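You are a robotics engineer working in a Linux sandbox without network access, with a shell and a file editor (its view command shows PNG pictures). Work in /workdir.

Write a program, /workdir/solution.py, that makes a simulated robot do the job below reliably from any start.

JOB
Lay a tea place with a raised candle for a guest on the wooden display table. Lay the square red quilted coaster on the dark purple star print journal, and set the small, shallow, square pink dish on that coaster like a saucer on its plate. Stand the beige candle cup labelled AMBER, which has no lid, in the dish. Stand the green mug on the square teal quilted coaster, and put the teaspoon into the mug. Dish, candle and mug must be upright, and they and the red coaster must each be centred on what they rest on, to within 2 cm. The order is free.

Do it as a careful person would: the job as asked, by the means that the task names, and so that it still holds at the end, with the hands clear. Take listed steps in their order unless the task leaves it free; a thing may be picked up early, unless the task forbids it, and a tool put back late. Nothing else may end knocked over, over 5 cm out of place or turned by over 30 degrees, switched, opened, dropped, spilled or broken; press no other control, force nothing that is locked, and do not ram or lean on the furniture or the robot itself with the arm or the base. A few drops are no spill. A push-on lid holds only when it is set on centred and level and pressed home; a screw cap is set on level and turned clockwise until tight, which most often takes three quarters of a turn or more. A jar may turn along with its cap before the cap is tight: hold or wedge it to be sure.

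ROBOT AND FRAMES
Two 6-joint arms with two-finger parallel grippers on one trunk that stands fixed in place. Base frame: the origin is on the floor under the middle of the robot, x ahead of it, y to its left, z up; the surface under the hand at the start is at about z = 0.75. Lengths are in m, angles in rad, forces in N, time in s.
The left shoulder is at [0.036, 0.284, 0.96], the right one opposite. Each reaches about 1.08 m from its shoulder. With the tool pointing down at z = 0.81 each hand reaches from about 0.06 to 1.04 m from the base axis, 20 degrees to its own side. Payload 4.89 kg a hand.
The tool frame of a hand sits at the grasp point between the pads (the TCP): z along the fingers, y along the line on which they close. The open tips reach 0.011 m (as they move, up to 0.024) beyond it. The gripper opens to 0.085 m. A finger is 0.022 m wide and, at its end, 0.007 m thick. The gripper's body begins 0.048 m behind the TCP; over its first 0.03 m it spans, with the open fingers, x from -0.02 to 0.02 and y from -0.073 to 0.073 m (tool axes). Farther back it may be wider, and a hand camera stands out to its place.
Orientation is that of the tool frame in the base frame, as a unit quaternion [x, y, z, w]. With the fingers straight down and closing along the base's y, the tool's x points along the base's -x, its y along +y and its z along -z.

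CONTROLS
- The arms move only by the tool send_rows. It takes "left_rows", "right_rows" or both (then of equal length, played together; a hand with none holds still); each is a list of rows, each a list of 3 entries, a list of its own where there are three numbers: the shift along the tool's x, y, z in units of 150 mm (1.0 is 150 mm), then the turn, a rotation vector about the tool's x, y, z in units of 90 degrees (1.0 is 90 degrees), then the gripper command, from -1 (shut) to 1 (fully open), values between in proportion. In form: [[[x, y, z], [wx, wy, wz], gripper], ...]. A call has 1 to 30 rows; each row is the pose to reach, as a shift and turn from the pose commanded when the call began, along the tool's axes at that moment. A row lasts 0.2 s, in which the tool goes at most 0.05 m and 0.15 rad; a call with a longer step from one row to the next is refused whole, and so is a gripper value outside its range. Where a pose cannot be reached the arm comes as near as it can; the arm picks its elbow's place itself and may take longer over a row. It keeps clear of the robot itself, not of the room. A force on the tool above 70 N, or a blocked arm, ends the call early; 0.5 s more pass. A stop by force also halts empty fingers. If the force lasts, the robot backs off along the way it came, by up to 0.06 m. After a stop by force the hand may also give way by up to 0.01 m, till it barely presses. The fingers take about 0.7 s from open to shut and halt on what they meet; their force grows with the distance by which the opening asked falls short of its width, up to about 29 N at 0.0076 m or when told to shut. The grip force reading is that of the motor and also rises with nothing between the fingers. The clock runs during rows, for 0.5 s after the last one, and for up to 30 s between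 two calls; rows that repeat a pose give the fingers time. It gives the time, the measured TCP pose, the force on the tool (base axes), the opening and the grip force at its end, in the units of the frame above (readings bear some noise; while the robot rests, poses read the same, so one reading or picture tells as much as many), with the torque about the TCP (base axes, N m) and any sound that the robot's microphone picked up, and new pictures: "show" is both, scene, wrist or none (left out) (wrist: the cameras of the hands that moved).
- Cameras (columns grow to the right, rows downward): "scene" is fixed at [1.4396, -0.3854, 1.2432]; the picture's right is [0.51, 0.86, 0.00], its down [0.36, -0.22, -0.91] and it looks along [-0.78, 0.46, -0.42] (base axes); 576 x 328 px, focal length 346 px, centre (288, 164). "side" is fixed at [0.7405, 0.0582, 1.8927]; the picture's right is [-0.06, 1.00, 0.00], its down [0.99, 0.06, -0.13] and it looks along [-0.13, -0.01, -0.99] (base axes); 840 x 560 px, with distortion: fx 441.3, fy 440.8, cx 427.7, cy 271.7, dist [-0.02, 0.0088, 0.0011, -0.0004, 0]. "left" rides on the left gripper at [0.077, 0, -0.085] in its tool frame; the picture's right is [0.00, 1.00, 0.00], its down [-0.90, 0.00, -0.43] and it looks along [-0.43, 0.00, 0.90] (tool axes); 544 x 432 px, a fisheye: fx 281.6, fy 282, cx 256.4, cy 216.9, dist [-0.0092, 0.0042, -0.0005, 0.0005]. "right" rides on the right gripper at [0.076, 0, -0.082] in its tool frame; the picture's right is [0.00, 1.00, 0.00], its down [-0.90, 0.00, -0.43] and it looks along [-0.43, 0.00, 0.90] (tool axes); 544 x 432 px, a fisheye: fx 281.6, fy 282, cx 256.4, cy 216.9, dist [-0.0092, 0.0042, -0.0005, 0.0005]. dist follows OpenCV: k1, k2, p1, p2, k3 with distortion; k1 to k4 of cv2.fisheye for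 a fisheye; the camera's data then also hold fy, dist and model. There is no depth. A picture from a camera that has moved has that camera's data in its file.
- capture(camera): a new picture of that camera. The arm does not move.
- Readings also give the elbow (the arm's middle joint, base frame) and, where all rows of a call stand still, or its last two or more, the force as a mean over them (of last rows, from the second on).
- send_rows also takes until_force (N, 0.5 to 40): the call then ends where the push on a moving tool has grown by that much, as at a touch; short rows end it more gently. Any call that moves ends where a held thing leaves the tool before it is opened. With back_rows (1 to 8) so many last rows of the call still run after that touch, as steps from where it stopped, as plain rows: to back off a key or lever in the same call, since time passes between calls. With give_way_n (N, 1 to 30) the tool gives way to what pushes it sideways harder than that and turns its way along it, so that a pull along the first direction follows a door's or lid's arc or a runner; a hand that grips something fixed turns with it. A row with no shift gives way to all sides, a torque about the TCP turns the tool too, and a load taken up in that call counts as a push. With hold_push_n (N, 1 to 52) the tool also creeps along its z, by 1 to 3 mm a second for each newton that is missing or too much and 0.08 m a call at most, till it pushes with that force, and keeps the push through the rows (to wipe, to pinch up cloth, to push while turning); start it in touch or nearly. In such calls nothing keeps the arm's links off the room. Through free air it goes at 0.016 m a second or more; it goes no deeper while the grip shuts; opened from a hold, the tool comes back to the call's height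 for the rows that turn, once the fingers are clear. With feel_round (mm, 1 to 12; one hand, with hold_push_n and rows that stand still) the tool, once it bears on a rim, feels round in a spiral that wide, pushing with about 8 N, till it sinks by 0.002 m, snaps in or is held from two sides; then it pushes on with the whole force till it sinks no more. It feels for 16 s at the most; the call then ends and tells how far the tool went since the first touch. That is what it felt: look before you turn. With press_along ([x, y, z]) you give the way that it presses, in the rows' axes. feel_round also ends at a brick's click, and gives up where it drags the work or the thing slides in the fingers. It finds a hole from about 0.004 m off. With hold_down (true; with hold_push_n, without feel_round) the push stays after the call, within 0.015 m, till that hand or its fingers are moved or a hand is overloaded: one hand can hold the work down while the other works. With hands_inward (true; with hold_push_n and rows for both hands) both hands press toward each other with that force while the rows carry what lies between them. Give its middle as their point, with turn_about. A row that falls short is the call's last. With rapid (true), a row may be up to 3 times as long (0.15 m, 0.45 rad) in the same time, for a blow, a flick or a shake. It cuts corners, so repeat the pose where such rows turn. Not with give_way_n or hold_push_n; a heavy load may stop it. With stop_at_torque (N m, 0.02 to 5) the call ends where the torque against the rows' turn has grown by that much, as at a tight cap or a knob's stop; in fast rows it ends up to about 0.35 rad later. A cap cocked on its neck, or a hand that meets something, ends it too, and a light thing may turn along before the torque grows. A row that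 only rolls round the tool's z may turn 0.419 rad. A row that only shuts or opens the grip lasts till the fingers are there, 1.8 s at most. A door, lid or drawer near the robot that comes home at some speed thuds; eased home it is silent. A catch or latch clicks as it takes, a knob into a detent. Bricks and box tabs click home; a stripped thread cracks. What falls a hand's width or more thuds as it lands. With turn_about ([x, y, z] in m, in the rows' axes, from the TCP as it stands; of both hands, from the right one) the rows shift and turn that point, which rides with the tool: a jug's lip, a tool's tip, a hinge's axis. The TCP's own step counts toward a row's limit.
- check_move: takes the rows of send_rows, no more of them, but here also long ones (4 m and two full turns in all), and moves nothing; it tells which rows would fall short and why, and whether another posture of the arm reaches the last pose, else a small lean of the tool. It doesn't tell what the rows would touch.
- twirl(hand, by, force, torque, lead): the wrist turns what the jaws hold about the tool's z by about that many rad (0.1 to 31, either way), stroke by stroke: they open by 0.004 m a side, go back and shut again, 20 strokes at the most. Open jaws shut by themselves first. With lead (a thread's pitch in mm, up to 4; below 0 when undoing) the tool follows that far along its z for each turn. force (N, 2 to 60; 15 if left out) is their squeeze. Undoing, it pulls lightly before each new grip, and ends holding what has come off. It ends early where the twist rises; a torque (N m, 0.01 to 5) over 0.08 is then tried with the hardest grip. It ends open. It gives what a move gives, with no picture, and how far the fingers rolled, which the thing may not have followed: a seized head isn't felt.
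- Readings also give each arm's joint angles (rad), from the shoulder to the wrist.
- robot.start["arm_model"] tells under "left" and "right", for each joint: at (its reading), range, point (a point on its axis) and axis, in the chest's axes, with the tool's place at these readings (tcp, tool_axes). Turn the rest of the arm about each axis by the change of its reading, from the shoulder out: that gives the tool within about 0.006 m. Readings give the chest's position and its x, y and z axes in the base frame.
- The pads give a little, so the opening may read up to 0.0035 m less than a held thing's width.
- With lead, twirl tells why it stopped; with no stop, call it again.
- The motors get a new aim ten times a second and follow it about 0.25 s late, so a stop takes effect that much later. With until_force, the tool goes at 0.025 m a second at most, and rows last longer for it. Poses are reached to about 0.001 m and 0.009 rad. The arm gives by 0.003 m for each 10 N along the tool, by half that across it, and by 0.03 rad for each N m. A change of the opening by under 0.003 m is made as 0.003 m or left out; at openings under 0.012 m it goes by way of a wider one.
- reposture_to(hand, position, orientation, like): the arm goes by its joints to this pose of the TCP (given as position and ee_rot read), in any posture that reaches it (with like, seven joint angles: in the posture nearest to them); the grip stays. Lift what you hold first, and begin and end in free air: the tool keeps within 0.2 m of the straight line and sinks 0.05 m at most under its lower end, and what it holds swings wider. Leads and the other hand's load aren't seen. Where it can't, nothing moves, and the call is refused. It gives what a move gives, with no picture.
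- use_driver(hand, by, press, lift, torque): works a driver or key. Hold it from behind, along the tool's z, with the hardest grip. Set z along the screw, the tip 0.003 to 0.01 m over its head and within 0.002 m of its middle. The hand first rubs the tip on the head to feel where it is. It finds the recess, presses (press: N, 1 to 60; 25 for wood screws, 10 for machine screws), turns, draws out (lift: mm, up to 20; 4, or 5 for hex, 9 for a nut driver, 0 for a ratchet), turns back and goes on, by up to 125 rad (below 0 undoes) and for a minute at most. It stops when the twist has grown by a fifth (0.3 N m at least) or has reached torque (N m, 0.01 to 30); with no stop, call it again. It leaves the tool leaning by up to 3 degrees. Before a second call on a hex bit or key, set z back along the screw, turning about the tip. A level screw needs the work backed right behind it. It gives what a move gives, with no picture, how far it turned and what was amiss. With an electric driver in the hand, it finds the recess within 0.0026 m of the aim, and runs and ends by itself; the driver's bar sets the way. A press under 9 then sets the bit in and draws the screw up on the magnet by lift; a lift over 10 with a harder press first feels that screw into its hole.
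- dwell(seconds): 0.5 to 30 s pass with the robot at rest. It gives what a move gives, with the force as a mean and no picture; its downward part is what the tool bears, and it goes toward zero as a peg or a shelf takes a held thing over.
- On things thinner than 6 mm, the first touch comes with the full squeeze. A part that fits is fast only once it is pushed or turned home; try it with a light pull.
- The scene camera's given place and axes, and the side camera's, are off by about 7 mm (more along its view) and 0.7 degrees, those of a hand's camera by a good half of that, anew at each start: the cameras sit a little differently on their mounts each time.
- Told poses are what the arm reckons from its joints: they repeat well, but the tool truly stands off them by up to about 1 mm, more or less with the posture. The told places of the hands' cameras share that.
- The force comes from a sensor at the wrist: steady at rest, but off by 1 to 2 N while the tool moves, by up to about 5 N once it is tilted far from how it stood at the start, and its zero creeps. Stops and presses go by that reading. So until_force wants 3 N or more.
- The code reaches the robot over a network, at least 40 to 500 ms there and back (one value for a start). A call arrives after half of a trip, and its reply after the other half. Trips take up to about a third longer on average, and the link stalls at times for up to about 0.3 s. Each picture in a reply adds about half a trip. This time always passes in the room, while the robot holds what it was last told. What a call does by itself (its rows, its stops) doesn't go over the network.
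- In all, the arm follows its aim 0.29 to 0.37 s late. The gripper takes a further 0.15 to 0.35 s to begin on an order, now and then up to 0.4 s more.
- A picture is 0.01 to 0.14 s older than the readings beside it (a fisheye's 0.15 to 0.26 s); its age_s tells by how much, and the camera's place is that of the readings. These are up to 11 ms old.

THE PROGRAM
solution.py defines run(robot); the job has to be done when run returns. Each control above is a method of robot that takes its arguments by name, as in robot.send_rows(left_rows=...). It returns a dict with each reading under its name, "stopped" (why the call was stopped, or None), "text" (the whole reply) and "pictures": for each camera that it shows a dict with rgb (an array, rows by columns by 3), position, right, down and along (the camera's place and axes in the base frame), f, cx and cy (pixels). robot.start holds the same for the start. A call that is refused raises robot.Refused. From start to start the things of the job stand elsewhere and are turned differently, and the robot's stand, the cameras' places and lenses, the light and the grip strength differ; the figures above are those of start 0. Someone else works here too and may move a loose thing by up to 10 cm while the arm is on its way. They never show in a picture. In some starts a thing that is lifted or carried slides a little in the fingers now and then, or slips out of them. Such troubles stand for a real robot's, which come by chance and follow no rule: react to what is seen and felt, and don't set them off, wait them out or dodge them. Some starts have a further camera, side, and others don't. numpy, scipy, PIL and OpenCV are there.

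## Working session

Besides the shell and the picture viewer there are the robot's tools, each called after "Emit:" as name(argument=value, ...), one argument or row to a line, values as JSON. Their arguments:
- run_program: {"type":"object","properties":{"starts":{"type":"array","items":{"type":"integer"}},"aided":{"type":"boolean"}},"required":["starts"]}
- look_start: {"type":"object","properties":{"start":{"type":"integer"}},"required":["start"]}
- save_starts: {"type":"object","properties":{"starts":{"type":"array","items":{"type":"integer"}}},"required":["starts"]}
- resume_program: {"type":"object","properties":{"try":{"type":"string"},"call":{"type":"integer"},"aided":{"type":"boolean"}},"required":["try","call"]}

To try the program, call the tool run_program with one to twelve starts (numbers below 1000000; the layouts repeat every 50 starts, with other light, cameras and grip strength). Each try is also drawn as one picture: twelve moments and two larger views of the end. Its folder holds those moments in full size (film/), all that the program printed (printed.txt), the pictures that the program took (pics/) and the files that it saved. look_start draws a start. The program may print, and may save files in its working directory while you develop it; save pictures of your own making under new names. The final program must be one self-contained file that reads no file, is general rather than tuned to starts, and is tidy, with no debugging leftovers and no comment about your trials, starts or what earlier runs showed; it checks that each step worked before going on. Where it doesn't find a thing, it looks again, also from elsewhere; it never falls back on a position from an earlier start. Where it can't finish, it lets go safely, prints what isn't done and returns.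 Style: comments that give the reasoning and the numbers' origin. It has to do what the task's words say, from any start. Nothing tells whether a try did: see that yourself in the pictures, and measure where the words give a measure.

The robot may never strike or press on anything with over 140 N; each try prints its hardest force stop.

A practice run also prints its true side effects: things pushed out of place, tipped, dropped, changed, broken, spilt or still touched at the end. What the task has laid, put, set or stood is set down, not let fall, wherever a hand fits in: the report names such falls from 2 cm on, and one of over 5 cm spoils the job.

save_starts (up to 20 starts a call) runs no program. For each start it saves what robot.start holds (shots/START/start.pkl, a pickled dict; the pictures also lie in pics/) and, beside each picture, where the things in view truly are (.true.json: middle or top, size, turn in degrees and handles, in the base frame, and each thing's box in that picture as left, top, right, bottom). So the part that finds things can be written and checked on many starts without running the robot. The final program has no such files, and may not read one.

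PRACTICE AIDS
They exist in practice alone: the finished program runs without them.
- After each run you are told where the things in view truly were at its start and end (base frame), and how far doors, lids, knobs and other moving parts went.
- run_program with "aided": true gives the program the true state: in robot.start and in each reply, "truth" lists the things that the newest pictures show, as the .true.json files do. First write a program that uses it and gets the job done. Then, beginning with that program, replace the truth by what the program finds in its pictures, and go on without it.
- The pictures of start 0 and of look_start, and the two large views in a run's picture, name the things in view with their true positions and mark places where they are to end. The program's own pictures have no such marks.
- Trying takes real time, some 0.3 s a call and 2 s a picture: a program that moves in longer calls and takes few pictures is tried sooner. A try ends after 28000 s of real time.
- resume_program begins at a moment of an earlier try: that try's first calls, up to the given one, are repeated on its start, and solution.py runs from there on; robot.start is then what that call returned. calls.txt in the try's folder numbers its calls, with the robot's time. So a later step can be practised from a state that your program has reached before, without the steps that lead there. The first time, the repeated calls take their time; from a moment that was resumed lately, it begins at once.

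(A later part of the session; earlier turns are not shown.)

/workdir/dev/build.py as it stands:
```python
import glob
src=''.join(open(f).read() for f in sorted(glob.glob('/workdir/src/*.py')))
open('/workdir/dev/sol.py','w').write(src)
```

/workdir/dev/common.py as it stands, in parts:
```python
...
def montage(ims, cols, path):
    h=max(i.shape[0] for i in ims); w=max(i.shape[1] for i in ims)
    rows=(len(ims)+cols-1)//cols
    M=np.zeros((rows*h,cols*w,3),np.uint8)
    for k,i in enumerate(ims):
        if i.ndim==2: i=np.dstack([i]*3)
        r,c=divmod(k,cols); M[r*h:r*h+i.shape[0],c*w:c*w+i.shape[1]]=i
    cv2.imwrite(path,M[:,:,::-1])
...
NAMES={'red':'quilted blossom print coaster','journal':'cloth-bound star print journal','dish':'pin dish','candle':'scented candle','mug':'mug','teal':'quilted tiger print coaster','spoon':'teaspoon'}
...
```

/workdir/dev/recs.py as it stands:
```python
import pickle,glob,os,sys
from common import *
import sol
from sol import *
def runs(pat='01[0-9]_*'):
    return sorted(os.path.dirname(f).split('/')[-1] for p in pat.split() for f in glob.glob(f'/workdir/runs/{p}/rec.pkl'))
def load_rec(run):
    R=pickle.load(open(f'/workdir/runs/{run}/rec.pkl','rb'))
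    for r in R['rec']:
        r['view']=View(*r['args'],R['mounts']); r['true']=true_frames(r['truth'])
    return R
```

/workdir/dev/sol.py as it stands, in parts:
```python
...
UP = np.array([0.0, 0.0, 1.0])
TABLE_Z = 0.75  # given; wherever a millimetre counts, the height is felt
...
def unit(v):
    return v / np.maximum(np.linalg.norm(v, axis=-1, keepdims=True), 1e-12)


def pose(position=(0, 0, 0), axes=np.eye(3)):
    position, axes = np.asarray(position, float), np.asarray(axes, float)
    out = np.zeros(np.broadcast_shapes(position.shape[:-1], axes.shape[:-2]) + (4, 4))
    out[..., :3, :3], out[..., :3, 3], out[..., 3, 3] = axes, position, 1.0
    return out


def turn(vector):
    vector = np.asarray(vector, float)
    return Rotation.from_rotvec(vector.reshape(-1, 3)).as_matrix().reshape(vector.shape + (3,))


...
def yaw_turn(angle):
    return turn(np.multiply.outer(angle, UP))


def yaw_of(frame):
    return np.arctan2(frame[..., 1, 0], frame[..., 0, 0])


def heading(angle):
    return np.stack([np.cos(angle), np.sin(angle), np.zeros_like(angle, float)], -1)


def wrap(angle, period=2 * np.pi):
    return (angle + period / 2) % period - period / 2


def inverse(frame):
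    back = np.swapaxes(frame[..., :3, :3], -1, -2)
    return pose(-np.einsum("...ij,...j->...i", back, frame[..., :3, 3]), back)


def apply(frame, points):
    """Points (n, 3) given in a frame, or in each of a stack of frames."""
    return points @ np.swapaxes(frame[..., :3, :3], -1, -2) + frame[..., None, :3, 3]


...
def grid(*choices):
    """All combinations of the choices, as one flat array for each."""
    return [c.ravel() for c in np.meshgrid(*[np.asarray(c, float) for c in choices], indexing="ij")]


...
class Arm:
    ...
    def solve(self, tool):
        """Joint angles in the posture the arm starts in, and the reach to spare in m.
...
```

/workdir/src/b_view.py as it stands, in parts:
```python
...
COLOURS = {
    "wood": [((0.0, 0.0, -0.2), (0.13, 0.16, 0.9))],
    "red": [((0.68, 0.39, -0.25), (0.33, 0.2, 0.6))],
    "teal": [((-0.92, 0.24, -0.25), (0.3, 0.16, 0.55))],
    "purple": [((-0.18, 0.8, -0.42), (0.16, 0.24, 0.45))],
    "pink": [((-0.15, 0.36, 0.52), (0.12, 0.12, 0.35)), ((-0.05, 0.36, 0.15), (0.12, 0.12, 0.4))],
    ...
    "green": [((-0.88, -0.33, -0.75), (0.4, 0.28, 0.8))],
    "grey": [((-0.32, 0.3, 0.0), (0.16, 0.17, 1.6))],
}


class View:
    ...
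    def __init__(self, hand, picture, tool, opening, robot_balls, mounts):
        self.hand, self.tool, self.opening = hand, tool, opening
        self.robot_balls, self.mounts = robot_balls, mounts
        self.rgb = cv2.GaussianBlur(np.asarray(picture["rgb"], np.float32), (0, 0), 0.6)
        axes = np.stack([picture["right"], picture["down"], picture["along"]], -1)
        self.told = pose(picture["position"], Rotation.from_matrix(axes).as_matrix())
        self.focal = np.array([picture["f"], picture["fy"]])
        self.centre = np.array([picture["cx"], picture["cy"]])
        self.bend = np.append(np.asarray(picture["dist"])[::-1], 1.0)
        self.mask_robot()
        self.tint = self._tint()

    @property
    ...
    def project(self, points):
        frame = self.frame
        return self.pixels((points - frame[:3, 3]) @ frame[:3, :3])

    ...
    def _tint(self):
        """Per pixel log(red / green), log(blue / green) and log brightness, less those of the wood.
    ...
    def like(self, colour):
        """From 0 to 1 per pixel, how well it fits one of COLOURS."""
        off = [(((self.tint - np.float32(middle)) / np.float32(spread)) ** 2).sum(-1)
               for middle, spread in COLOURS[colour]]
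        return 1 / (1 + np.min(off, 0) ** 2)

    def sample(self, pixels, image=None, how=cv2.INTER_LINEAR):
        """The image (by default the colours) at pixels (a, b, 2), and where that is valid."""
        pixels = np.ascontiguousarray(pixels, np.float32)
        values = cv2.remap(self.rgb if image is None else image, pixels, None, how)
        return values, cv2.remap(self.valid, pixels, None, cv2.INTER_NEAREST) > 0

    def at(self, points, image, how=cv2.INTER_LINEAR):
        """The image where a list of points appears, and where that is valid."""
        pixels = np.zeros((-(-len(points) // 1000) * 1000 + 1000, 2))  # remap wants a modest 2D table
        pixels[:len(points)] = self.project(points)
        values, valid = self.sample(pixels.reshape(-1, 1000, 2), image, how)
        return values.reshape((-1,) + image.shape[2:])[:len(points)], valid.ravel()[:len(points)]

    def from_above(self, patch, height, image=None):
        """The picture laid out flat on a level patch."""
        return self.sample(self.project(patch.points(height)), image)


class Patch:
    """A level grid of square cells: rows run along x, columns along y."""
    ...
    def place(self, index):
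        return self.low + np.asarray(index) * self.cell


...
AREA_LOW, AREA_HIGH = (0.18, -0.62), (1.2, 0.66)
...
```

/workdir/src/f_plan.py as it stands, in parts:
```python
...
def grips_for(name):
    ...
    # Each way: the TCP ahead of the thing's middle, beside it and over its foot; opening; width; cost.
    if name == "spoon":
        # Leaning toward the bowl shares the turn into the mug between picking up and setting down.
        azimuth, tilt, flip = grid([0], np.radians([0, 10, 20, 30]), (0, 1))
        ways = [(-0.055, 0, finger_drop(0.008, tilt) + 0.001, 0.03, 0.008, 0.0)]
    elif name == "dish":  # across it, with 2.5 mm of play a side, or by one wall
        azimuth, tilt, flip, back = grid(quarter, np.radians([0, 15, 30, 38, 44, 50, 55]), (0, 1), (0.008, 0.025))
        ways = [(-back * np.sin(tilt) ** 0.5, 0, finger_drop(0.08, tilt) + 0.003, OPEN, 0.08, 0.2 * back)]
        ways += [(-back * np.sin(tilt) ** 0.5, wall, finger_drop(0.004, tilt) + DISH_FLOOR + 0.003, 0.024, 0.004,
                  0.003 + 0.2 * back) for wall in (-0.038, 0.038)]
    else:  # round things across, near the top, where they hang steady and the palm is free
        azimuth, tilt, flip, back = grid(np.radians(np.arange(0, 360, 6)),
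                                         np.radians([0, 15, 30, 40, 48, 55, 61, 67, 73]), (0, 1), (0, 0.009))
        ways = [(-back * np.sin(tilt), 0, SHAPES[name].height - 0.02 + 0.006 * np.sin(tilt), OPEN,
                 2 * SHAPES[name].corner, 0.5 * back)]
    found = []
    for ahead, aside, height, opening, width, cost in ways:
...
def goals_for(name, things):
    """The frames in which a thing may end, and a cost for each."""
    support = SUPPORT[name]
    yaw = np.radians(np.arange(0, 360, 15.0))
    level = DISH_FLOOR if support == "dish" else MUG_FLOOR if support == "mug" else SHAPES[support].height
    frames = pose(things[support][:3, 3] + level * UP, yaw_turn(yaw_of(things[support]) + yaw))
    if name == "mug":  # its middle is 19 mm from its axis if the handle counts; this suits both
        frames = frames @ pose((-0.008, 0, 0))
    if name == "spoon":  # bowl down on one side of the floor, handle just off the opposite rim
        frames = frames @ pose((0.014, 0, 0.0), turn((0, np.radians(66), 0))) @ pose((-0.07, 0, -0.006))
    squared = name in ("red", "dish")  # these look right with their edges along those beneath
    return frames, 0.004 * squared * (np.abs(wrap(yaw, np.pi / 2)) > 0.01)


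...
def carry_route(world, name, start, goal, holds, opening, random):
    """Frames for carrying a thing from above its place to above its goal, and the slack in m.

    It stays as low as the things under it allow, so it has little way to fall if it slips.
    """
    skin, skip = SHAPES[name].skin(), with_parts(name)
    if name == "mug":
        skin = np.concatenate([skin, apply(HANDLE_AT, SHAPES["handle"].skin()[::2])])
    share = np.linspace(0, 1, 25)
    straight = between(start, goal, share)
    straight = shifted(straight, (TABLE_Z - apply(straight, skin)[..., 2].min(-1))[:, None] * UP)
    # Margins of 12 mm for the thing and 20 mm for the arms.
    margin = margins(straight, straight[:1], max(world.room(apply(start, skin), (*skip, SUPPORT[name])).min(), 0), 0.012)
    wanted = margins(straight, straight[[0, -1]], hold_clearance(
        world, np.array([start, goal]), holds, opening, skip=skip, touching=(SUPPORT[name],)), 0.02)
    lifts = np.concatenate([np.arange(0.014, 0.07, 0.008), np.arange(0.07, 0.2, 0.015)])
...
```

View /workdir/view/a.png

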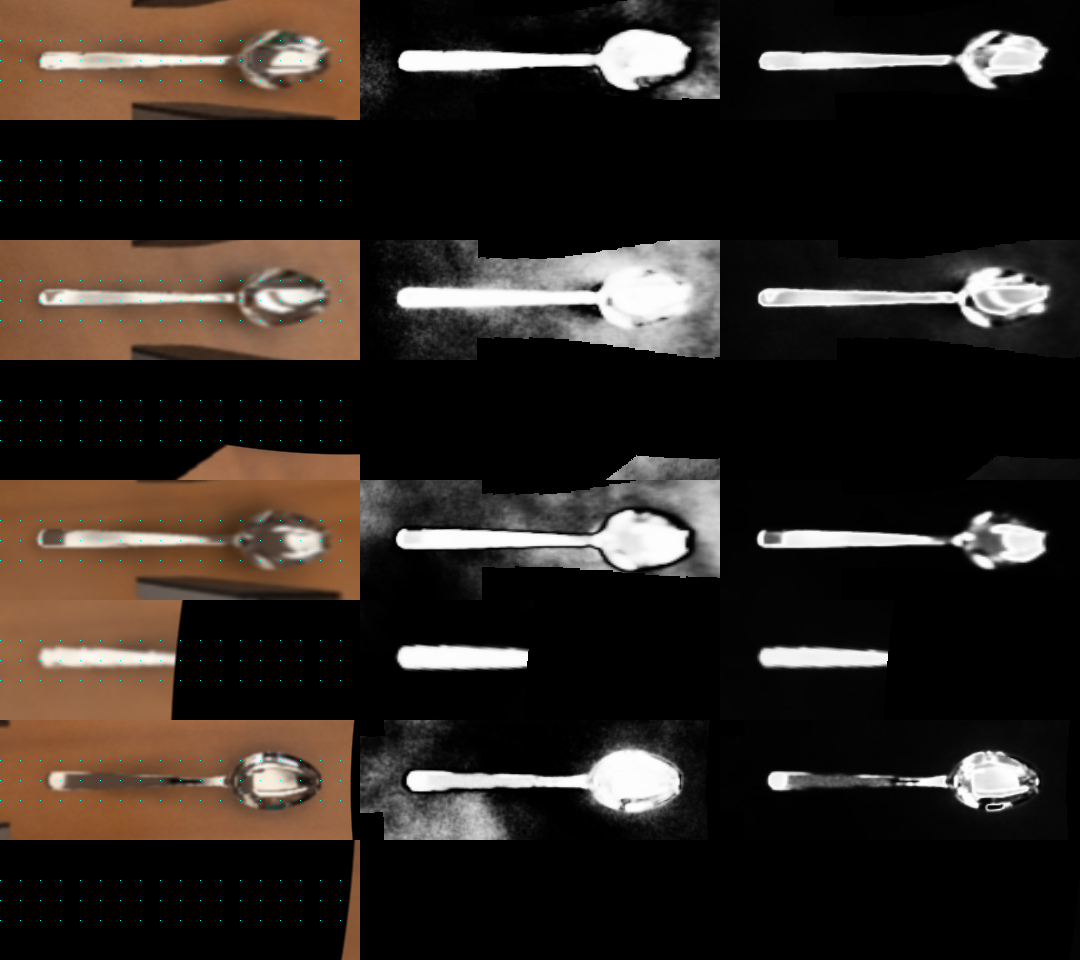

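```bash
cd /workdir; python3 - <<'EOF'
p='src/b_view.py'; s=open(p).read()
s=s.replace('''        self.tint = self._tint()
''','''        self.tint, self.likes = self._tint(), {}
''')
s=s.replace('''        off = [(((self.tint - np.float32(middle)) / np.float32(spread)) ** 2).sum(-1)
               for middle, spread in COLOURS[colour]]
        return 1 / (1 + np.min(off, 0) ** 2)
''','''        if colour not in self.likes:
            off = [((self.tint - np.float32(middle)) ** 2) @ np.float32(spread) ** -2 for middle, spread in COLOURS[colour]]
            self.likes[colour] = 1 / (1 + np.min(off, 0) ** 2)
        return self.likes[colour]
''')
s=s.replace('''    "grey": [((-0.32, 0.3, 0.0), (0.16, 0.17, 1.6))],
}
''','''    "steel": [((-0.32, 0.3, 0.0), (0.16, 0.17, 1.6))],
}
COLOURS["glaze"] = COLOURS["steel"] + COLOURS["green"]  # the mug's white inside and its rim
''')
open(p,'w').write(s)
EOF
cat > src/c_things.py <<'EOF'


# ---------------------------------------------------------------- the things of the job

class Shape(namedtuple("Shape", "label half height corner top side")):
    """An upright prism with rounded corners, and its colours; its frame is at the middle of its foot."""

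    @property
    def round(self):
        return self.corner == self.half[0]

    def plan_distance(self, local):
        """How far points in its frame lie outside its outline, seen from above."""
        flat = np.abs(local[..., :2]) - (np.array(self.half) - self.corner)
        return np.linalg.norm(np.maximum(flat, 0), axis=-1) + np.minimum(flat.max(-1), 0) - self.corner

    def distance(self, frame, points):
        local = (points - frame[:3, 3]) @ frame[:3, :3]
        flat, high = self.plan_distance(local), np.abs(local[..., 2] - self.height / 2) - self.height / 2
        return np.hypot(np.maximum(flat, 0), np.maximum(high, 0)) + np.minimum(np.maximum(flat, high), 0)

    def outline(self, count, height=0.0):
        """Points spread round the outline at this height, and the outward directions there."""
        if self.round:
            normals = heading(np.arange(count) * 2 * np.pi / count)
            return normals * self.corner + height * UP, normals
        side, share = grid(range(4), np.linspace(-1, 1, count // 4))
        normals = np.round(heading(side * np.pi / 2))
        half = np.array([*self.half, 0.0])
        points = normals * half + np.cross(UP, normals) * (half - self.corner) * share[:, None]
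        return points + height * UP, normals

    def skin(self):
        """Points that stand for the thing when it is carried: its two outlines and its foot."""
        foot = self.outline(24)[0]
        return np.concatenate([foot, foot[::3] / 2, foot[::2] + self.height * UP])

    def contour(self, eye):
        """Its edge as seen from an eye in its frame: points, the ways along and out, which are on top."""
        top, normals = self.outline(64, self.height)
        facing = (((eye - top) * normals).sum(-1) > 0) & (self.side is not None)
        points, along = top - self.height * UP * facing[:, None], np.cross(UP, normals)
        away = np.hypot(*eye[:2])
        if not self.round or away < 1.1 * self.corner:
            return points, along, normals, ~facing
        side, share = grid((-1, 1), np.linspace(0.1, 0.9, 10))
        flanks = heading(math.atan2(eye[1], eye[0]) + side * math.acos(self.corner / away))
        return (np.concatenate([points, flanks * self.corner + share[:, None] * self.height * UP]),
                np.concatenate([along, np.tile(UP, (20, 1))]), np.concatenate([normals, flanks]),
                np.concatenate([~facing, np.zeros(20, bool)]))


class Spoon(Shape):
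    """Its x runs along a handle that narrows from 9 to 5 mm, and over an oval bowl."""

    def half_width(self, x):
        bowl = 0.0145 * np.sqrt(np.maximum(1 - ((x - 0.047) / 0.023) ** 2, 0))
        return np.maximum(bowl, np.interp(x, (-0.07, 0.025, 0.05), (0.0047, 0.0025, 0.0)))

    def plan_distance(self, local):
        return np.maximum(np.abs(local[..., 1]) - self.half_width(local[..., 0]), np.abs(local[..., 0]) - self.half[0])

    def contour(self, eye):
        side, x = grid((-1, 1), np.concatenate([np.linspace(-0.064, 0.018, 16), np.linspace(0.028, 0.068, 10)]))
        slope = (self.half_width(x + 0.001) - self.half_width(x - 0.001)) / 0.002
        points = np.append(np.stack([x, side * self.half_width(x), 0 * x], -1), [(-0.07, y, 0) for y in (-0.002, 0, 0.002)], 0)
        normals = np.append(unit(np.stack([-slope, side, 0 * x], -1)), [(-1, 0, 0)] * 3, 0)
        return points + 0.007 * UP, np.cross(UP, normals), normals, np.ones(len(points), bool)


# Sizes in m, measured on the things themselves. The journal's sides are pages, not of its colour.
SHAPES = {
    "journal": Shape("journal", (0.065, 0.09), 0.016, 0.004, "purple", None),
    "teal": Shape("teal coaster", (0.07, 0.07), 0.005, 0.008, "teal", "teal"),
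    "red": Shape("red coaster", (0.07, 0.07), 0.005, 0.008, "red", "red"),
    "dish": Shape("pink dish", (0.04, 0.04), 0.022, 0.005, "pink", "pink"),
    "mug": Shape("mug", (0.039, 0.039), 0.095, 0.039, "glaze", "green"),
    "candle": Shape("candle", (0.034, 0.034), 0.088, 0.034, "beige", "beige"),
    "spoon": Spoon("teaspoon", (0.07, 0.012), 0.012, 0.006, "steel", None),
}
HANDLE = Shape("mug's handle", (0.02, 0.007), 0.088, 0.004, "green", "green")
HANDLE_AT = pose((0.057, 0, 0))  # the handle in the mug's frame
SUPPORT = {"red": "journal", "mug": "teal", "dish": "red", "candle": "dish", "spoon": "mug"}
# How high over a support's foot a thing rests: the dish and the mug are hollow.
SEAT = {"journal": 0.016, "teal": 0.005, "red": 0.005, "dish": 0.004, "mug": 0.005}


def solids(things, skip=()):
    """The shapes and frames of these things; the mug's handle goes where the mug goes."""
    found = [(SHAPES[name], frame) for name, frame in things.items() if name not in skip]
    if "mug" in things and "handle" not in skip:
        found.append((HANDLE, things["mug"] @ HANDLE_AT))
    return found


def apart(a, b):
    return np.linalg.norm(a[..., :2, 3] - b[..., :2, 3], axis=-1)


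def moved_by(name, a, b):
    return np.linalg.norm(apply(a - b, SHAPES[name].skin()), axis=-1).max()


def settled(name, frame, things):
    """The frame in which a thing at this place rests on the table and on what lies under it."""
    shape = SHAPES[name]
    frame = pose((*frame[:2, 3], TABLE_Z), yaw_turn(yaw_of(frame)))
    x, y = grid(*[np.linspace(-half, half, 21) for half in shape.half])
    foot = np.stack([x, y, 0 * x], -1)
    foot = apply(frame, foot[shape.plan_distance(foot) < 0.001])
    ground = np.zeros(len(foot))
    for other in itertools.takewhile(lambda other: other not in (name, "mug"), SHAPES):  # the low things
        if other in things:
            local = apply(inverse(things[other]), foot)
            inside = other == "dish" and apart(frame, things[other]) < 0.006
            level = (SEAT[other] if inside else SHAPES[other].height) - local[:, 2]
            # A few mm of overlap are taken for an error of sight.
            ground = np.maximum(ground, level * (SHAPES[other].plan_distance(local) < -0.004))
    if ground.any():  # the plane over that ground that is lowest under the thing's middle
        terms = np.column_stack([foot[:, :2] - frame[:2, 3], np.ones(len(foot))])
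        slope_x, slope_y, height = optimize.linprog((0, 0, 1), -terms, -ground, bounds=[(-0.5, 0.5)] * 3).x
        frame = pose(frame[:3, 3] + height * UP, turn((slope_y, -slope_x, 0)) @ frame[:3, :3])
    return frame
EOF
cat > src/cc_find.py <<'EOF'


# ---------------------------------------------------------------- finding them in pictures

# match: the share of the visible edge that the pictures bear out; blur: how unsure the place is, in m.
Fit = namedtuple("Fit", "frame match blur")
GOOD_MATCH = 0.5


def in_sight(view, points, others):
    """Which points lie in the valid part of the picture, with none of these solids before them."""
    free = view.at(points, view.valid)[1]
    line = points[:, None] + unit(view.frame[:3, 3] - points)[:, None] * np.geomspace(0.006, 0.14, 10)[:, None]
    for shape, frame in others:
        if np.linalg.norm(frame[:3, 3] - points[0]) < 0.35:
            free &= shape.distance(frame, line).min(-1) > 0.001
    return free


def edge_offsets(view, shape, frame, others, reach):
    """Look across each visible bit of a thing's edge for the place where its colour ends.

    Returns the edge's points and outward directions, the offsets found (0 with strength 0 where
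    there is none), their strengths, and the size of a pixel there.
    """
    eye = view.frame[:3, 3]
    points, along, out, on_top = shape.contour((eye - frame[:3, 3]) @ frame[:3, :3])
    points, along, out = apply(frame, points), along @ frame[:3, :3].T, out @ frame[:3, :3].T
    across = unit(np.cross(along, points - eye))
    across *= np.sign((across * out).sum(-1))[:, None]
    pixel = np.linalg.norm(points - eye, axis=-1) / view.focal[0]
    free = in_sight(view, points + 3 * pixel[:, None] * across, []) & in_sight(view, points, others)
    if free.sum() < 3:
        return None
    points, across, on_top, pixel = points[free], across[free], on_top[free], pixel[free]
    step, places = np.maximum(pixel, reach / 6), np.arange(-14, 15)
    spots = view.project(points[:, None] + across[:, None] * (step[:, None] * places)[..., None])
    colours, valid = view.sample(spots)
    like = np.where(on_top[:, None], *[view.sample(spots, view.like(c))[0] for c in (shape.top, shape.side or shape.top)])
    ends = np.clip(ndimage.correlate1d(like, [0.3, 0.4, 0.3, 0, -0.3, -0.4, -0.3], axis=1), 0, 1)
    ends *= ndimage.minimum_filter1d(valid, 3, axis=1)
    # Where the colour ends is blurred by a pixel or two; the steepest change there is the edge.
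    steep = np.linalg.norm(np.gradient(colours, axis=1), axis=-1) * np.sqrt(ends)
    near = np.exp(-0.5 * (places / np.maximum(reach / step, 1.5)[:, None]) ** 2)
    best = 1 + np.argmax((steep * near)[:, 1:-1], 1)
    before, peak, after = np.take_along_axis(steep, best[:, None] + (-1, 0, 1), 1).T
    between_pixels = np.clip((after - before) / np.maximum(4 * peak - 2 * before - 2 * after, 1e-6), -0.5, 0.5)
    strength = np.minimum(2 * np.take_along_axis(ends, best[:, None], 1)[:, 0], 1)
    return points, across, (places[best] + between_pixels) * step, strength, pixel


def fit(name, frame, views, things, in_hand=False):
    """Shift and turn a thing from about this frame until its edge lies on the pictures' edges."""
    shape, others = SHAPES[name], solids(things, (name,))
    # What may change, and by about how much: x, y, z and the turns about them. A thing in the
    # fingers is tied to where it was gripped; one at rest only to the ground.
    leeway = np.array([0.004, 0.004, 0.003, 0.02, 0.02, 0.02] if in_hand else [0.02, 0.02, 1e-6, 1e-6, 1e-6, 0.3])
    gone = np.zeros(6)
    for reach in (0.012, 0.008, 0.005, 0.003, 0.002, 0.001, 0.001):
        found = [edge_offsets(view, shape, frame, others, reach) for view in views]
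        if not any(found):
            return Fit(frame, 0.0, 1.0)
        points, across, offset, strength, pixel = [np.concatenate(part) for part in zip(*filter(None, found))]
        effect = np.column_stack([across, np.cross(points - frame[:3, 3], across)])
        change = np.zeros(6)
        for _ in range(3):  # edges that disagree with the rest count less and less
            agree = strength / (1 + ((offset - effect @ change) / (reach / 2 + pixel)) ** 2) ** 2
            weight = agree / (2 * pixel) ** 2
            stiffness = effect.T * weight @ effect + np.diag(leeway ** -2)
            change = np.linalg.solve(stiffness, effect.T * weight @ offset - gone / leeway ** 2)
        gone += change
        frame = pose(frame[:3, 3] + change[:3], turn(change[3:]) @ frame[:3, :3])
        if not in_hand:
            frame = settled(name, frame, things)
    match = np.average(strength * (np.abs(offset) < 0.001 + 1.5 * pixel), weights=1 / pixel)
    seen = np.linalg.inv(effect.T / (2 * pixel) ** 2 @ effect + np.diag(leeway ** -2))
    return Fit(frame, match, math.sqrt(np.linalg.eigvalsh(seen[:2, :2])[-1]))


def candidates(name, views, low, high):
    """The few frames in an area in which a thing's outline best encloses its colour."""
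    shape, patch = SHAPES[name], Patch(low, high, 0.002 if name == "spoon" else 0.004)
    heights = np.array([0.15, 0.5] if shape.round else [0.6]) * shape.height
    total, count = np.zeros(patch.shape, np.float32), np.full(patch.shape, 0.3, np.float32)
    for view in views:
        # Laid flat at any height within the thing, every picture has its colour at its place.
        laid = [view.from_above(patch, TABLE_Z + height, view.like(shape.side or shape.top)) for height in heights]
        weight = laid[0][1] / ((patch.points(TABLE_Z) - view.frame[:3, 3]) ** 2).sum(-1)
        total += weight * np.mean([like for like, _ in laid], 0)
        count += weight
    colour = total / count
    span = math.ceil((math.hypot(*shape.half) + 0.012) / patch.cell)
    spots = Patch([-span * patch.cell] * 2, [span * patch.cell] * 2, patch.cell).points(0.0)
    period = 1 if shape.round else 360 if name == "spoon" else 90 if shape.half[0] == shape.half[1] else 180
    yaws, scores = np.radians(np.arange(0, period, 5.0)), []
    for yaw in yaws:
        outside = shape.plan_distance(spots @ yaw_turn(yaw))
        body, ring = outside < 0, (outside > 0.003) & (outside < 0.012)
        scores.append(cv2.filter2D(colour, -1, np.float32(body / body.sum() - ring / ring.sum()), borderType=cv2.BORDER_CONSTANT))
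    score, turned = np.max(scores, 0), np.argmax(scores, 0)
    peaks = np.argwhere((score == ndimage.maximum_filter(score, round(0.04 / patch.cell))) & (score > 0.08))
    peaks = sorted(peaks, key=lambda peak: -score[tuple(peak)])[:5]
    return [pose((*patch.place(peak), TABLE_Z), yaw_turn(yaws[turned[tuple(peak)]])) for peak in peaks]


def facing_handle(frame, views):
    """The mug's frame turned so that its x points to the handle, the only green beside the mug."""
    bow = np.radians(np.linspace(-60, 60, 7))
    bow = np.stack([0.042 + 0.03 * np.cos(bow), 0 * bow, 0.05 + 0.032 * np.sin(bow)], -1)
    frames = frame @ pose(axes=yaw_turn(np.radians(np.arange(0, 360, 3.0))))
    points, score = apply(frames, bow).reshape(-1, 3), 0.0
    for view in views:
        sight = points[:, None] + unit(points - view.frame[:3, 3])[:, None] * np.linspace(-0.1, 0.1, 21)[:, None]
        green, valid = view.at(points, view.like("green"))
        clear = valid & (SHAPES["mug"].distance(frame, sight).min(-1) > 0.002)
        score += clear * (green - 0.3) / ((points - view.frame[:3, 3]) ** 2).sum(-1)
    return frames[np.argmax(ndimage.gaussian_filter1d(score.reshape(len(frames), -1).sum(-1), 2, mode="wrap"))]


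def search(name, views, things, low=AREA_LOW, high=AREA_HIGH):
    """The best fit of a thing anywhere in an area, or None."""
    fits = [fit(name, settled(name, frame, things), views, things) for frame in candidates(name, views, low, high)]
    return max(fits, key=lambda found: found.match, default=None)
EOF
sed -i 's/SHAPES\["handle"\]/HANDLE/g; s/DISH_FLOOR/SEAT["dish"]/g; s/MUG_FLOOR/SEAT["mug"]/g' src/d_world.py src/f_plan.py
cd dev; python3 build.py; cat > t_find.py <<'EOF'
from recs import *
import time
PER={'red':90,'teal':90,'journal':180,'dish':90,'spoon':360,'mug':360,'candle':1e-6}
def err(name,f,t): return np.hypot(*(f-t)[:2,3])*1000, np.degrees(wrap(yaw_of(f)-yaw_of(t),np.radians(PER[name])))
if __name__=='__main__':
  for run in runs(sys.argv[1]):
    R=load_rec(run); S=[r for r in R['rec'] if r['tag']=='survey']; views=[r['view'] for r in S][::2]; T=S[-1]['true']; things={}; out=[]; t0=time.time()
    for name in SHAPES:
        fits=[fit(name,settled(name,f,things),views,things) for f in candidates(name,views,AREA_LOW,AREA_HIGH)]
        if not fits: out.append(name+' NONE'); continue
        b=max(fits,key=lambda f:f.match); fr=facing_handle(b.frame,views) if name=='mug' else b.frame
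        things[name]=fr; e=err(name,fr,T[name]); fal=[f.match for f in fits if err(name,f.frame,T[name])[0]>15]
        out.append('%s %.1f/%.0f m%.2f f%.2f'%(name[:4],*e,b.match,max(fal,default=0)))
    print(run[4:],' | '.join(out),'%.0fs'%(time.time()-t0),flush=True)
EOF
python3 t_find.py '008* 010*'
```

```text
start1 jour 2.2/-0 m0.78 f0.37 | teal 1.4/0 m0.72 f0.29 | red 1.2/0 m0.86 f0.24 | dish 2.7/1 m0.95 f0.56 | mug 5.0/-3 m0.65 f0.00 | cand 3.0/-0 m0.91 f0.49 | spoo 7.6/-0 m0.76 f0.64 6s
start3 jour 2.7/-0 m0.84 f0.00 | teal 1.4/0 m0.75 f0.26 | red 1.4/1 m0.86 f0.32 | dish 1.3/-0 m0.87 f0.44 | mug 1.0/0 m0.71 f0.00 | cand 4.4/0 m0.69 f0.42 | spoo 256.8/168 m0.63 f0.63 6s
start0 jour 2.1/-0 m0.77 f0.31 | teal 0.9/-0 m0.79 f0.28 | red 0.6/-0 m0.85 f0.38 | dish 2.5/1 m0.99 f0.49 | mug 3.4/0 m0.63 f0.00 | cand 5.8/0 m0.68 f0.45 | spoo 3.3/1 m0.76 f0.62 6s
start12 jour 2.6/-0 m0.84 f0.31 | teal 0.7/0 m0.79 f0.26 | red 1.3/0 m0.85 f0.25 | dish 2.1/0 m0.67 f0.42 | mug 3.2/0 m0.73 f0.12 | cand 5.9/0 m0.56 f0.45 | spoo 412.0/-102 m0.62 f0.62 5s
start21 jour 2.5/-0 m0.84 f0.30 | teal 0.5/0 m0.79 f0.30 | red 0.9/-0 m0.87 f0.33 | dish 0.3/0 m0.76 f0.38 | mug 1.2/-0 m0.59 f0.00 | cand 1.8/0 m0.87 f0.45 | spoo 4.0/-1 m0.71 f0.57 5s
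start27 jour 1.7/-0 m0.86 f0.42 | teal 1.0/0 m0.77 f0.25 | red 1.3/-0 m0.86 f0.34 | dish 3.7/-0 m0.90 f0.43 | mug 3.4/0 m0.76 f0.12 | cand 5.2/0 m0.66 f0.43 | spoo 2.1/4 m0.73 f0.62 5s
start3 jour 3.1/-0 m0.79 f0.00 | teal 1.5/0 m0.73 f0.28 | red 1.6/1 m0.86 f0.31 | dish 1.7/0 m0.88 f0.45 | mug 0.8/0 m0.66 f0.09 | cand 5.0/0 m0.76 f0.44 | spoo 253.6/1 m0.67 f0.67 5s
start36 jour 0.5/0 m0.77 f0.00 | teal 0.7/0 m0.71 f0.25 | red 1.1/0 m0.73 f0.22 | dish 3.4/0 m0.93 f0.50 | mug 5.2/3 m0.60 f0.00 | cand 2.1/-0 m0.88 f0.31 | spoo 11.5/-5 m0.92 f0.49 4s
```

```bash
cd /workdir/dev; cat > t_bias.py <<'EOF'
from recs import *
import collections
D=collections.defaultdict(list); ims=[]
for run in runs(sys.argv[1]):
    R=load_rec(run)
    for r in R['rec']:
        if r['tag'].startswith('held'): continue
        v=r['view']; T=r['true']
        for name in SHAPES:
            if NAMES[name] not in r['seen'] or r['truth'][NAMES[name]].get('tilt',0)>0: continue
            f=T[name]; d=np.linalg.norm(v.frame[:3,3]-f[:3,3])
            if d>0.6: continue
            e=edge_offsets(v,SHAPES[name],f,solids(T,(name,)),0.003)
            if e is None: continue
            P,A,o,s,px=e; z=(P[:,2]-f[2,3])/SHAPES[name].height
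            for g,m in (('top',z>0.95),('foot',z<0.05),('lo',(z>0.05)&(z<0.5)),('hi',(z>=0.5)&(z<0.95))):
                D[name,g,d<0.3]+=list(zip(o[m],s[m]))
for k in sorted(D):
    a=np.array(D[k])
    if len(a)>30: g=a[:,1]>0.6; print(k,len(a),'hit %.2f'%g.mean(),np.percentile(a[g,0]*1000,[10,25,50,75,90]).round(1))
EOF
python3 t_bias.py '008* 010*'
cat > t_draw.py <<'EOF'
from recs import *
def draw(v,name,f,T,reach=0.003,size=300):
    e=edge_offsets(v,SHAPES[name],f,solids(T,(name,)),reach)
    c=v.project(apply(f,SHAPES[name].skin())); mid=(c.max(0)+c.min(0))/2; k=size/((c.max(0)-c.min(0)).max()*1.3+10)
    M=np.array([[k,0,size/2-k*mid[0]],[0,k,size/2-k*mid[1]]]); im=cv2.warpAffine(np.uint8(v.rgb),M,(size,size),flags=cv2.INTER_CUBIC)
    if e is not None:
        P,A,o,s,px=e
        for p,q,w in zip(v.project(P),v.project(P+A*o[:,None]),s):
            cv2.circle(im,tuple(np.int32(np.round(M@[*p,1]))),1,(0,255,255),-1)
            if w>0.4: cv2.circle(im,tuple(np.int32(np.round(M@[*q,1]))),1,(255,255,0),-1)
    return im
if __name__=='__main__':
    ims=[]
    for run in sys.argv[1].split():
        R=load_rec(run)
        for name in sys.argv[2].split():
            S=[r for r in R['rec'] if NAMES[name] in r['seen'] and not r['tag'].startswith('held') and r['view'].at(r['true'][name][None,:3,3]+0.02*UP,r['view'].valid)[1][0]]
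            S.sort(key=lambda r:np.linalg.norm(r['view'].frame[:3,3]-r['true'][name][:3,3]))
            for r in [S[int(k*len(S))] for k in (0,.15,.3,.5,.8)]: ims.append(draw(r['view'],name,r['true'][name],r['true']))
    montage(ims,5,'../view/a.png')
EOF
python3 t_draw.py '010_start21' 'candle mug dish'
```

```text
('candle', 'foot', np.False_) 2237 hit 0.82 [-3.9 -3.4 -2.6 -1.9 -1.2]
('candle', 'foot', np.True_) 464 hit 0.62 [-2.8 -2.2 -1.7 -1.3 -1. ]
('candle', 'hi', np.False_) 526 hit 0.70 [-2.2 -1.4 -0.4  0.5  1.1]
('candle', 'hi', np.True_) 179 hit 0.80 [-2.7 -1.  -0.6  0.6  1. ]
('candle', 'lo', np.False_) 650 hit 0.73 [-2.4 -1.6 -0.5  0.4  0.8]
('candle', 'lo', np.True_) 209 hit 0.62 [-3.4 -0.9 -0.6  0.   0.6]
('candle', 'top', np.False_) 1369 hit 0.79 [-0.6  0.1  0.7  1.4  1.9]
('candle', 'top', np.True_) 496 hit 0.94 [-0.9 -0.5 -0.   0.7  1.1]
('dish', 'foot', np.False_) 2012 hit 0.85 [-4.  -2.9 -2.2 -1.2 -0.5]
('dish', 'foot', np.True_) 432 hit 0.77 [-3.2 -2.  -1.3 -0.5  0.2]
('dish', 'top', np.False_) 2472 hit 0.97 [-1.  -0.3  0.4  1.3  2. ]
('dish', 'top', np.True_) 1531 hit 0.99 [-1.  -0.6 -0.   0.5  0.9]
('journal', 'top', np.False_) 6728 hit 0.86 [-2.9 -2.2 -1.3 -0.4  0.2]
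('journal', 'top', np.True_) 1829 hit 0.82 [-2.8 -2.  -1.3 -0.7  0.3]
('mug', 'foot', np.False_) 2785 hit 0.79 [-4.2 -3.4 -2.9 -2.2 -1.7]
('mug', 'foot', np.True_) 697 hit 0.33 [-4.  -3.7 -2.9 -2.3 -1.7]
('mug', 'hi', np.False_) 868 hit 0.45 [-2.5 -1.7 -0.8  0.2  2.1]
('mug', 'hi', np.True_) 234 hit 0.26 [-2.1 -1.5 -0.3  0.7  1.6]
('mug', 'lo', np.False_) 900 hit 0.66 [-3.1 -2.8 -1.9 -1.1 -0.3]
('mug', 'lo', np.True_) 255 hit 0.24 [-2.6 -2.  -1.3 -0.1  2.8]
('mug', 'top', np.False_) 3006 hit 0.88 [-2.3 -1.4 -0.2  0.7  1.6]
('mug', 'top', np.True_) 1215 hit 0.92 [-3.1 -2.2 -0.9  0.4  1.3]
('red', 'foot', np.False_) 1656 hit 0.86 [-2.5 -1.7 -0.9 -0.1  0.4]
('red', 'foot', np.True_) 815 hit 0.86 [-3.1 -2.3 -1.3 -0.5  0. ]
('red', 'top', np.False_) 3358 hit 0.87 [-2.6 -1.9 -1.3 -0.2  0.4]
('red', 'top', np.True_) 1316 hit 0.91 [-2.4 -1.8 -1.1 -0.5  0.1]
('spoon', 'hi', np.False_) 2500 hit 0.77 [-3.2 -2.1 -0.6  0.8  2.3]
('spoon', 'hi', np.True_) 418 hit 0.88 [-2.5 -1.5 -0.6  0.3  0.9]
('teal', 'foot', np.False_) 2595 hit 0.82 [-2.6 -1.8 -0.9 -0.2  0.2]
('teal', 'foot', np.True_) 377 hit 0.77 [-2.5 -2.  -1.  -0.4  0. ]
('teal', 'top', np.False_) 4351 hit 0.81 [-3.1 -2.2 -1.4 -0.7 -0.1]
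('teal', 'top', np.True_) 835 hit 0.81 [-2.2 -1.6 -1.  -0.5  0. ]
```

View /workdir/view/a.png

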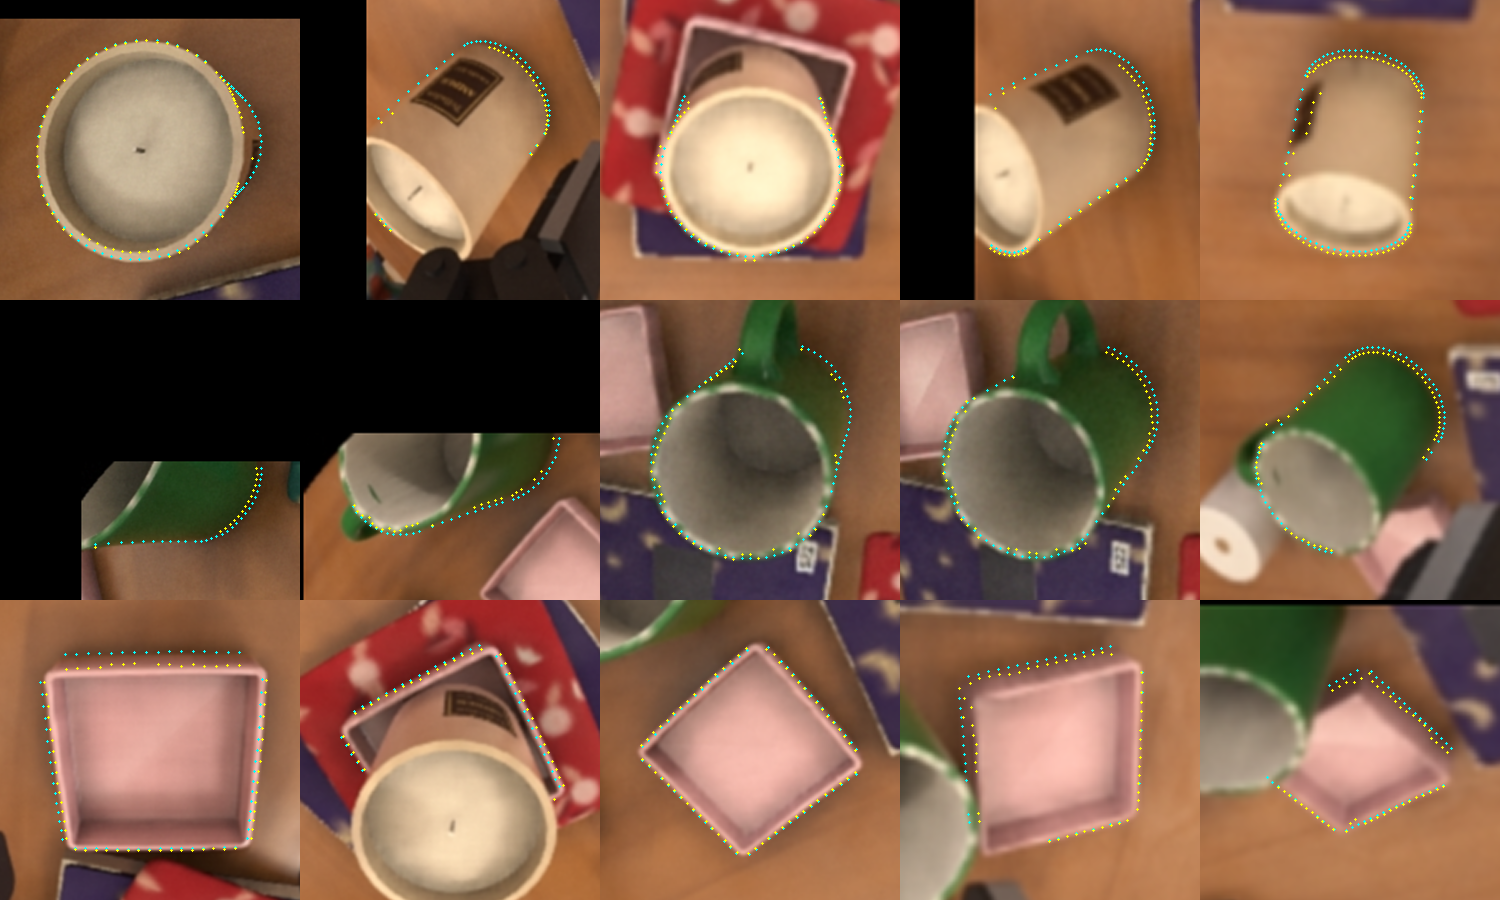

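```bash
cd /workdir; python3 - <<'EOF'
p='src/c_things.py'; s=open(p).read()
old=s[s.index('    def contour(self, eye):\n        """Its edge'):s.index('class Spoon')]
new='''    def edges(self, eye):
        """Its edges as seen from an eye in its frame: (kind, points, ways along them, ways out)."""
        top, out = self.outline(64, self.height)
        along = np.cross(UP, out)
        near = (((eye - top) * out).sum(-1) > 0) & (self.side is not None)
        # Cloth edges and the feet of vessels are rounded, and show 1 to 3 mm inside the outline.
        foot = top - self.height * UP - (0.001 + 0.025 * self.height) * out
        vessel = self.height > 0.02
        top = top - (0.0 if vessel else 0.0012) * out
        found = [("top", top[~near], along[~near], out[~near]), ("side", foot[near], along[near], out[near])]
        if vessel:
            found.append(("rim", top[near], along[near], out[near]))
        if self.round and np.hypot(*eye[:2]) > 1.1 * self.corner:
            side, share = grid((-1, 1), np.linspace(0.1, 0.9, 10))
            out = heading(math.atan2(eye[1], eye[0]) + side * math.acos(self.corner / np.hypot(*eye[:2])))
            found.append(("side", out * (self.corner - 0.0005) + share[:, None] * self.height * UP, 0 * out + UP, out))
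        return found


'''
s=s.replace(old,new)
s=s.replace('''    def contour(self, eye):
        side, x''','''    def edges(self, eye):
        side, x''').replace('''return points + 0.007 * UP, np.cross(UP, normals), normals, np.ones(len(points), bool)''','''return [("top", points + 0.007 * UP, np.cross(UP, normals), normals)]''')
open(p,'w').write(s)
p='src/cc_find.py'; s=open(p).read()
old=s[s.index('def edge_offsets'):s.index('def candidates')]
new='''def edge_offsets(view, shape, frame, others, reach):
    """Look across each visible bit of a thing's edges for where the picture has that edge.

    Returns the edges' points and outward directions, the offsets found, their strengths from 0
    to 1, the size of a pixel there, and how far each kind of edge is trusted; or None.
    """
    eye = view.frame[:3, 3]
    edges = shape.edges((eye - frame[:3, 3]) @ frame[:3, :3])
    kind = np.concatenate([[edge[0]] * len(edge[1]) for edge in edges])
    points, along, out = [np.concatenate([edge[k] for edge in edges]) @ frame[:3, :3].T for k in (1, 2, 3)]
    points = points + frame[:3, 3]
    across = unit(np.cross(along, points - eye))
    across *= np.sign((across * out).sum(-1))[:, None]
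    pixel = np.linalg.norm(points - eye, axis=-1) / view.focal[0]
    free = in_sight(view, points, others)
    if free.sum() < 3:
        return None
    points, across, kind, pixel = points[free], across[free], kind[free, None], pixel[free]
    step, places = np.maximum(pixel, reach / 6), np.arange(-14, 15)
    spots = view.project(points[:, None] + across[:, None] * (step[:, None] * places)[..., None])
    colours, valid = view.sample(spots)
    top, side = [view.sample(spots, view.like(colour))[0] for colour in (shape.top, shape.side or shape.top)]

    def fall(values, inner=1.0, outer=1.0):
        return ndimage.correlate1d(values, np.r_[np.full(3, inner), 0, np.full(3, -outer)] / 3, axis=1)

    # At the silhouette the thing's colour ends. A rim's near half is lit, and the wall under it darker.
    ends = np.where(kind == "rim", np.minimum(2.5 * fall(np.log(colours.mean(-1) + 8)), fall(top, outer=0)),
                    fall(np.where(kind == "top", top, side)))
    ends = np.clip(ends, 0, 1) * ndimage.minimum_filter1d(valid, 3, axis=1)
    # That is blurred by a pixel or two; the steepest change of colour there is the edge.
    steep = np.linalg.norm(np.gradient(colours, axis=1), axis=-1) * np.sqrt(ends)
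    near = np.exp(-0.5 * (places / np.maximum(reach / step, 1.5)[:, None]) ** 2)
    best = 1 + np.argmax((steep * near)[:, 1:-1], 1)
    before, peak, after = np.take_along_axis(steep, best[:, None] + (-1, 0, 1), 1).T
    between_pixels = np.clip((after - before) / np.maximum(4 * peak - 2 * before - 2 * after, 1e-6), -0.5, 0.5)
    strength = np.minimum(2 * np.take_along_axis(ends, best[:, None], 1)[:, 0], 1)
    trust = np.where(kind[:, 0] == "side", 0.3, 1.0)  # shadows and the table's glow blur the lower edges
    return points, across, (places[best] + between_pixels) * step, strength, pixel, trust


def fit(name, frame, views, things, in_hand=False):
    """Shift and turn a thing from about this frame until its edges lie on those in the pictures."""
    shape, others = SHAPES[name], solids(things, (name,))
    # What may change, and by about how much: x, y, z and the turns about them. A thing in the
    # fingers is tied to where it was gripped; one at rest only to the ground.
    leeway = np.array([0.004, 0.004, 0.003, 0.02, 0.02, 0.02] if in_hand else [0.02, 0.02, 1e-6, 1e-6, 1e-6, 0.3])
    gone = np.zeros(6)
    for reach in (0.012, 0.008, 0.005, 0.003, 0.002, 0.001, 0.001):
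        found = [edge_offsets(view, shape, frame, others, reach) for view in views]
        if not any(found):
            return Fit(frame, 0.0, 1.0)
        points, across, offset, strength, pixel, trust = [np.concatenate(part) for part in zip(*filter(None, found))]
        effect = np.column_stack([across, np.cross(points - frame[:3, 3], across)])
        weight, change = trust / (2 * pixel) ** 2, np.zeros(6)
        for _ in range(3):  # edges that disagree with the rest count less and less
            agreed = weight * strength / (1 + ((offset - effect @ change) / (reach / 2 + pixel)) ** 2) ** 2
            change = np.linalg.solve(effect.T * agreed @ effect + np.diag(leeway ** -2),
                                     effect.T * agreed @ offset - gone / leeway ** 2)
        gone += change
        frame = pose(frame[:3, 3] + change[:3], turn(change[3:]) @ frame[:3, :3])
        if not in_hand:
            frame = settled(name, frame, things)
    match = np.average(strength * (np.abs(offset) < 0.001 + 1.5 * pixel), weights=trust / pixel)
    spread = np.linalg.inv(effect.T * weight @ effect + np.diag(leeway ** -2))
    return Fit(frame, match, math.sqrt(np.linalg.eigvalsh(spread[:2, :2])[-1]))


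'''
s=s.replace(old,new); open(p,'w').write(s)
EOF
cd dev; python3 build.py; sed -i 's/P,A,o,s,px=e/P,A,o,s,px,tr=e/' t_bias.py t_draw.py
cat >> t_find.py <<'EOF'
EOF
python3 - <<'EOF'
s=open('t_find.py').read()
s=s.replace("        out.append('%s %.1f","        if name=='spoon': print('   spoon cands',[(f.frame[:2,3].round(2).tolist(),round(f.match,2),round(f.blur*1000,1)) for f in fits if f.match>0.45],'true',T[name][:2,3],'journal',T['journal'][:2,3])\n        out.append('%s %.1f")
open('t_find.py','w').write(s)
EOF
python3 t_find.py '008* 010*'
```

```text
   spoon cands [([0.61, -0.27], np.float64(0.74), 1.0), ([0.87, -0.39], np.float64(0.63), 1.5)] true [ 0.611 -0.267] journal [0.72 0.19]
start1 jour 1.6/-0 m0.88 f0.37 | teal 1.0/-0 m0.76 f0.27 | red 2.0/0 m0.88 f0.24 | dish 1.3/1 m0.98 f0.72 | mug 1.5/-0 m0.78 f0.00 | cand 1.4/0 m0.90 f0.27 | spoo 7.4/-0 m0.74 f0.63 8s
   spoon cands [([0.82, -0.4], np.float64(0.64), 1.6), ([0.83, -0.4], np.float64(0.59), 1.6)] true [ 0.605 -0.259] journal [0.666 0.2  ]
start3 jour 1.7/-0 m0.89 f0.00 | teal 0.7/-0 m0.79 f0.25 | red 1.1/1 m0.89 f0.33 | dish 1.1/0 m0.98 f0.66 | mug 1.4/3 m0.82 f0.00 | cand 1.3/-0 m0.60 f0.26 | spoo 257.0/168 m0.64 f0.64 7s
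   spoon cands [([0.54, -0.2], np.float64(0.75), 0.8), ([0.81, -0.39], np.float64(0.62), 1.6)] true [ 0.536 -0.203] journal [0.692 0.174]
start0 jour 0.6/-0 m0.88 f0.31 | teal 0.6/-1 m0.78 f0.25 | red 0.8/-0 m0.88 f0.36 | dish 1.0/1 m0.99 f0.65 | mug 0.3/-0 m0.77 f0.00 | cand 2.1/0 m0.65 f0.24 | spoo 0.6/1 m0.75 f0.62 6s
   spoon cands [([0.83, -0.41], np.float64(0.61), 1.9)] true [ 0.431 -0.32 ] journal [0.67 0.19]
start12 jour 1.8/0 m0.89 f0.31 | teal 1.6/-0 m0.80 f0.23 | red 1.5/0 m0.88 f0.29 | dish 526.1/-10 m0.68 f0.68 | mug 1.3/3 m0.81 f0.21 | cand 2.1/0 m0.55 f0.27 | spoo 411.9/-102 m0.61 f0.61 5s
   spoon cands [([0.53, -0.3], np.float64(0.7), 1.3), ([0.82, -0.41], np.float64(0.57), 1.7)] true [ 0.534 -0.296] journal [0.673 0.152]
start21 jour 1.5/-0 m0.87 f0.33 | teal 0.7/-0 m0.82 f0.31 | red 1.0/-0 m0.87 f0.29 | dish 0.7/0 m0.82 f0.60 | mug 1.0/-0 m0.73 f0.00 | cand 0.8/-0 m0.87 f0.26 | spoo 3.9/-1 m0.70 f0.57 7s
   spoon cands [([0.44, -0.23], np.float64(0.74), 0.8), ([0.81, -0.39], np.float64(0.62), 1.7), ([0.83, -0.4], np.float64(0.51), 1.8)] true [ 0.437 -0.231] journal [0.693 0.175]
start27 jour 0.5/0 m0.89 f0.42 | teal 1.7/-0 m0.77 f0.27 | red 1.4/-0 m0.88 f0.33 | dish 1.0/-0 m0.90 f0.67 | mug 0.7/3 m0.83 f0.17 | cand 1.3/0 m0.59 f0.23 | spoo 2.3/4 m0.74 f0.62 6s
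   spoon cands [([0.83, -0.41], np.float64(0.58), 2.0), ([0.61, -0.27], np.float64(0.55), 1.2), ([0.82, -0.39], np.float64(0.58), 1.8)] true [ 0.605 -0.259] journal [0.666 0.2  ]
start3 jour 1.9/-0 m0.89 f0.00 | teal 0.8/-0 m0.79 f0.26 | red 1.2/1 m0.89 f0.33 | dish 0.9/0 m0.96 f0.62 | mug 1.4/3 m0.79 f0.10 | cand 0.8/0 m0.70 f0.24 | spoo 249.0/2 m0.58 f0.58 6s
   spoon cands [([0.72, -0.31], np.float64(0.49), 1.1), ([0.73, -0.3], np.float64(0.47), 1.1), ([0.4, -0.3], np.float64(0.88), 7.6)] true [ 0.403 -0.287] journal [0.575 0.271]
start36 jour 1.3/0 m0.87 f0.00 | teal 1.3/-0 m0.74 f0.23 | red 1.7/0 m0.75 f0.21 | dish 1.3/1 m0.91 f0.58 | mug 1.1/3 m0.76 f0.00 | cand 0.9/-0 m0.86 f0.31 | spoo 11.6/-5 m0.88 f0.49 5s
```

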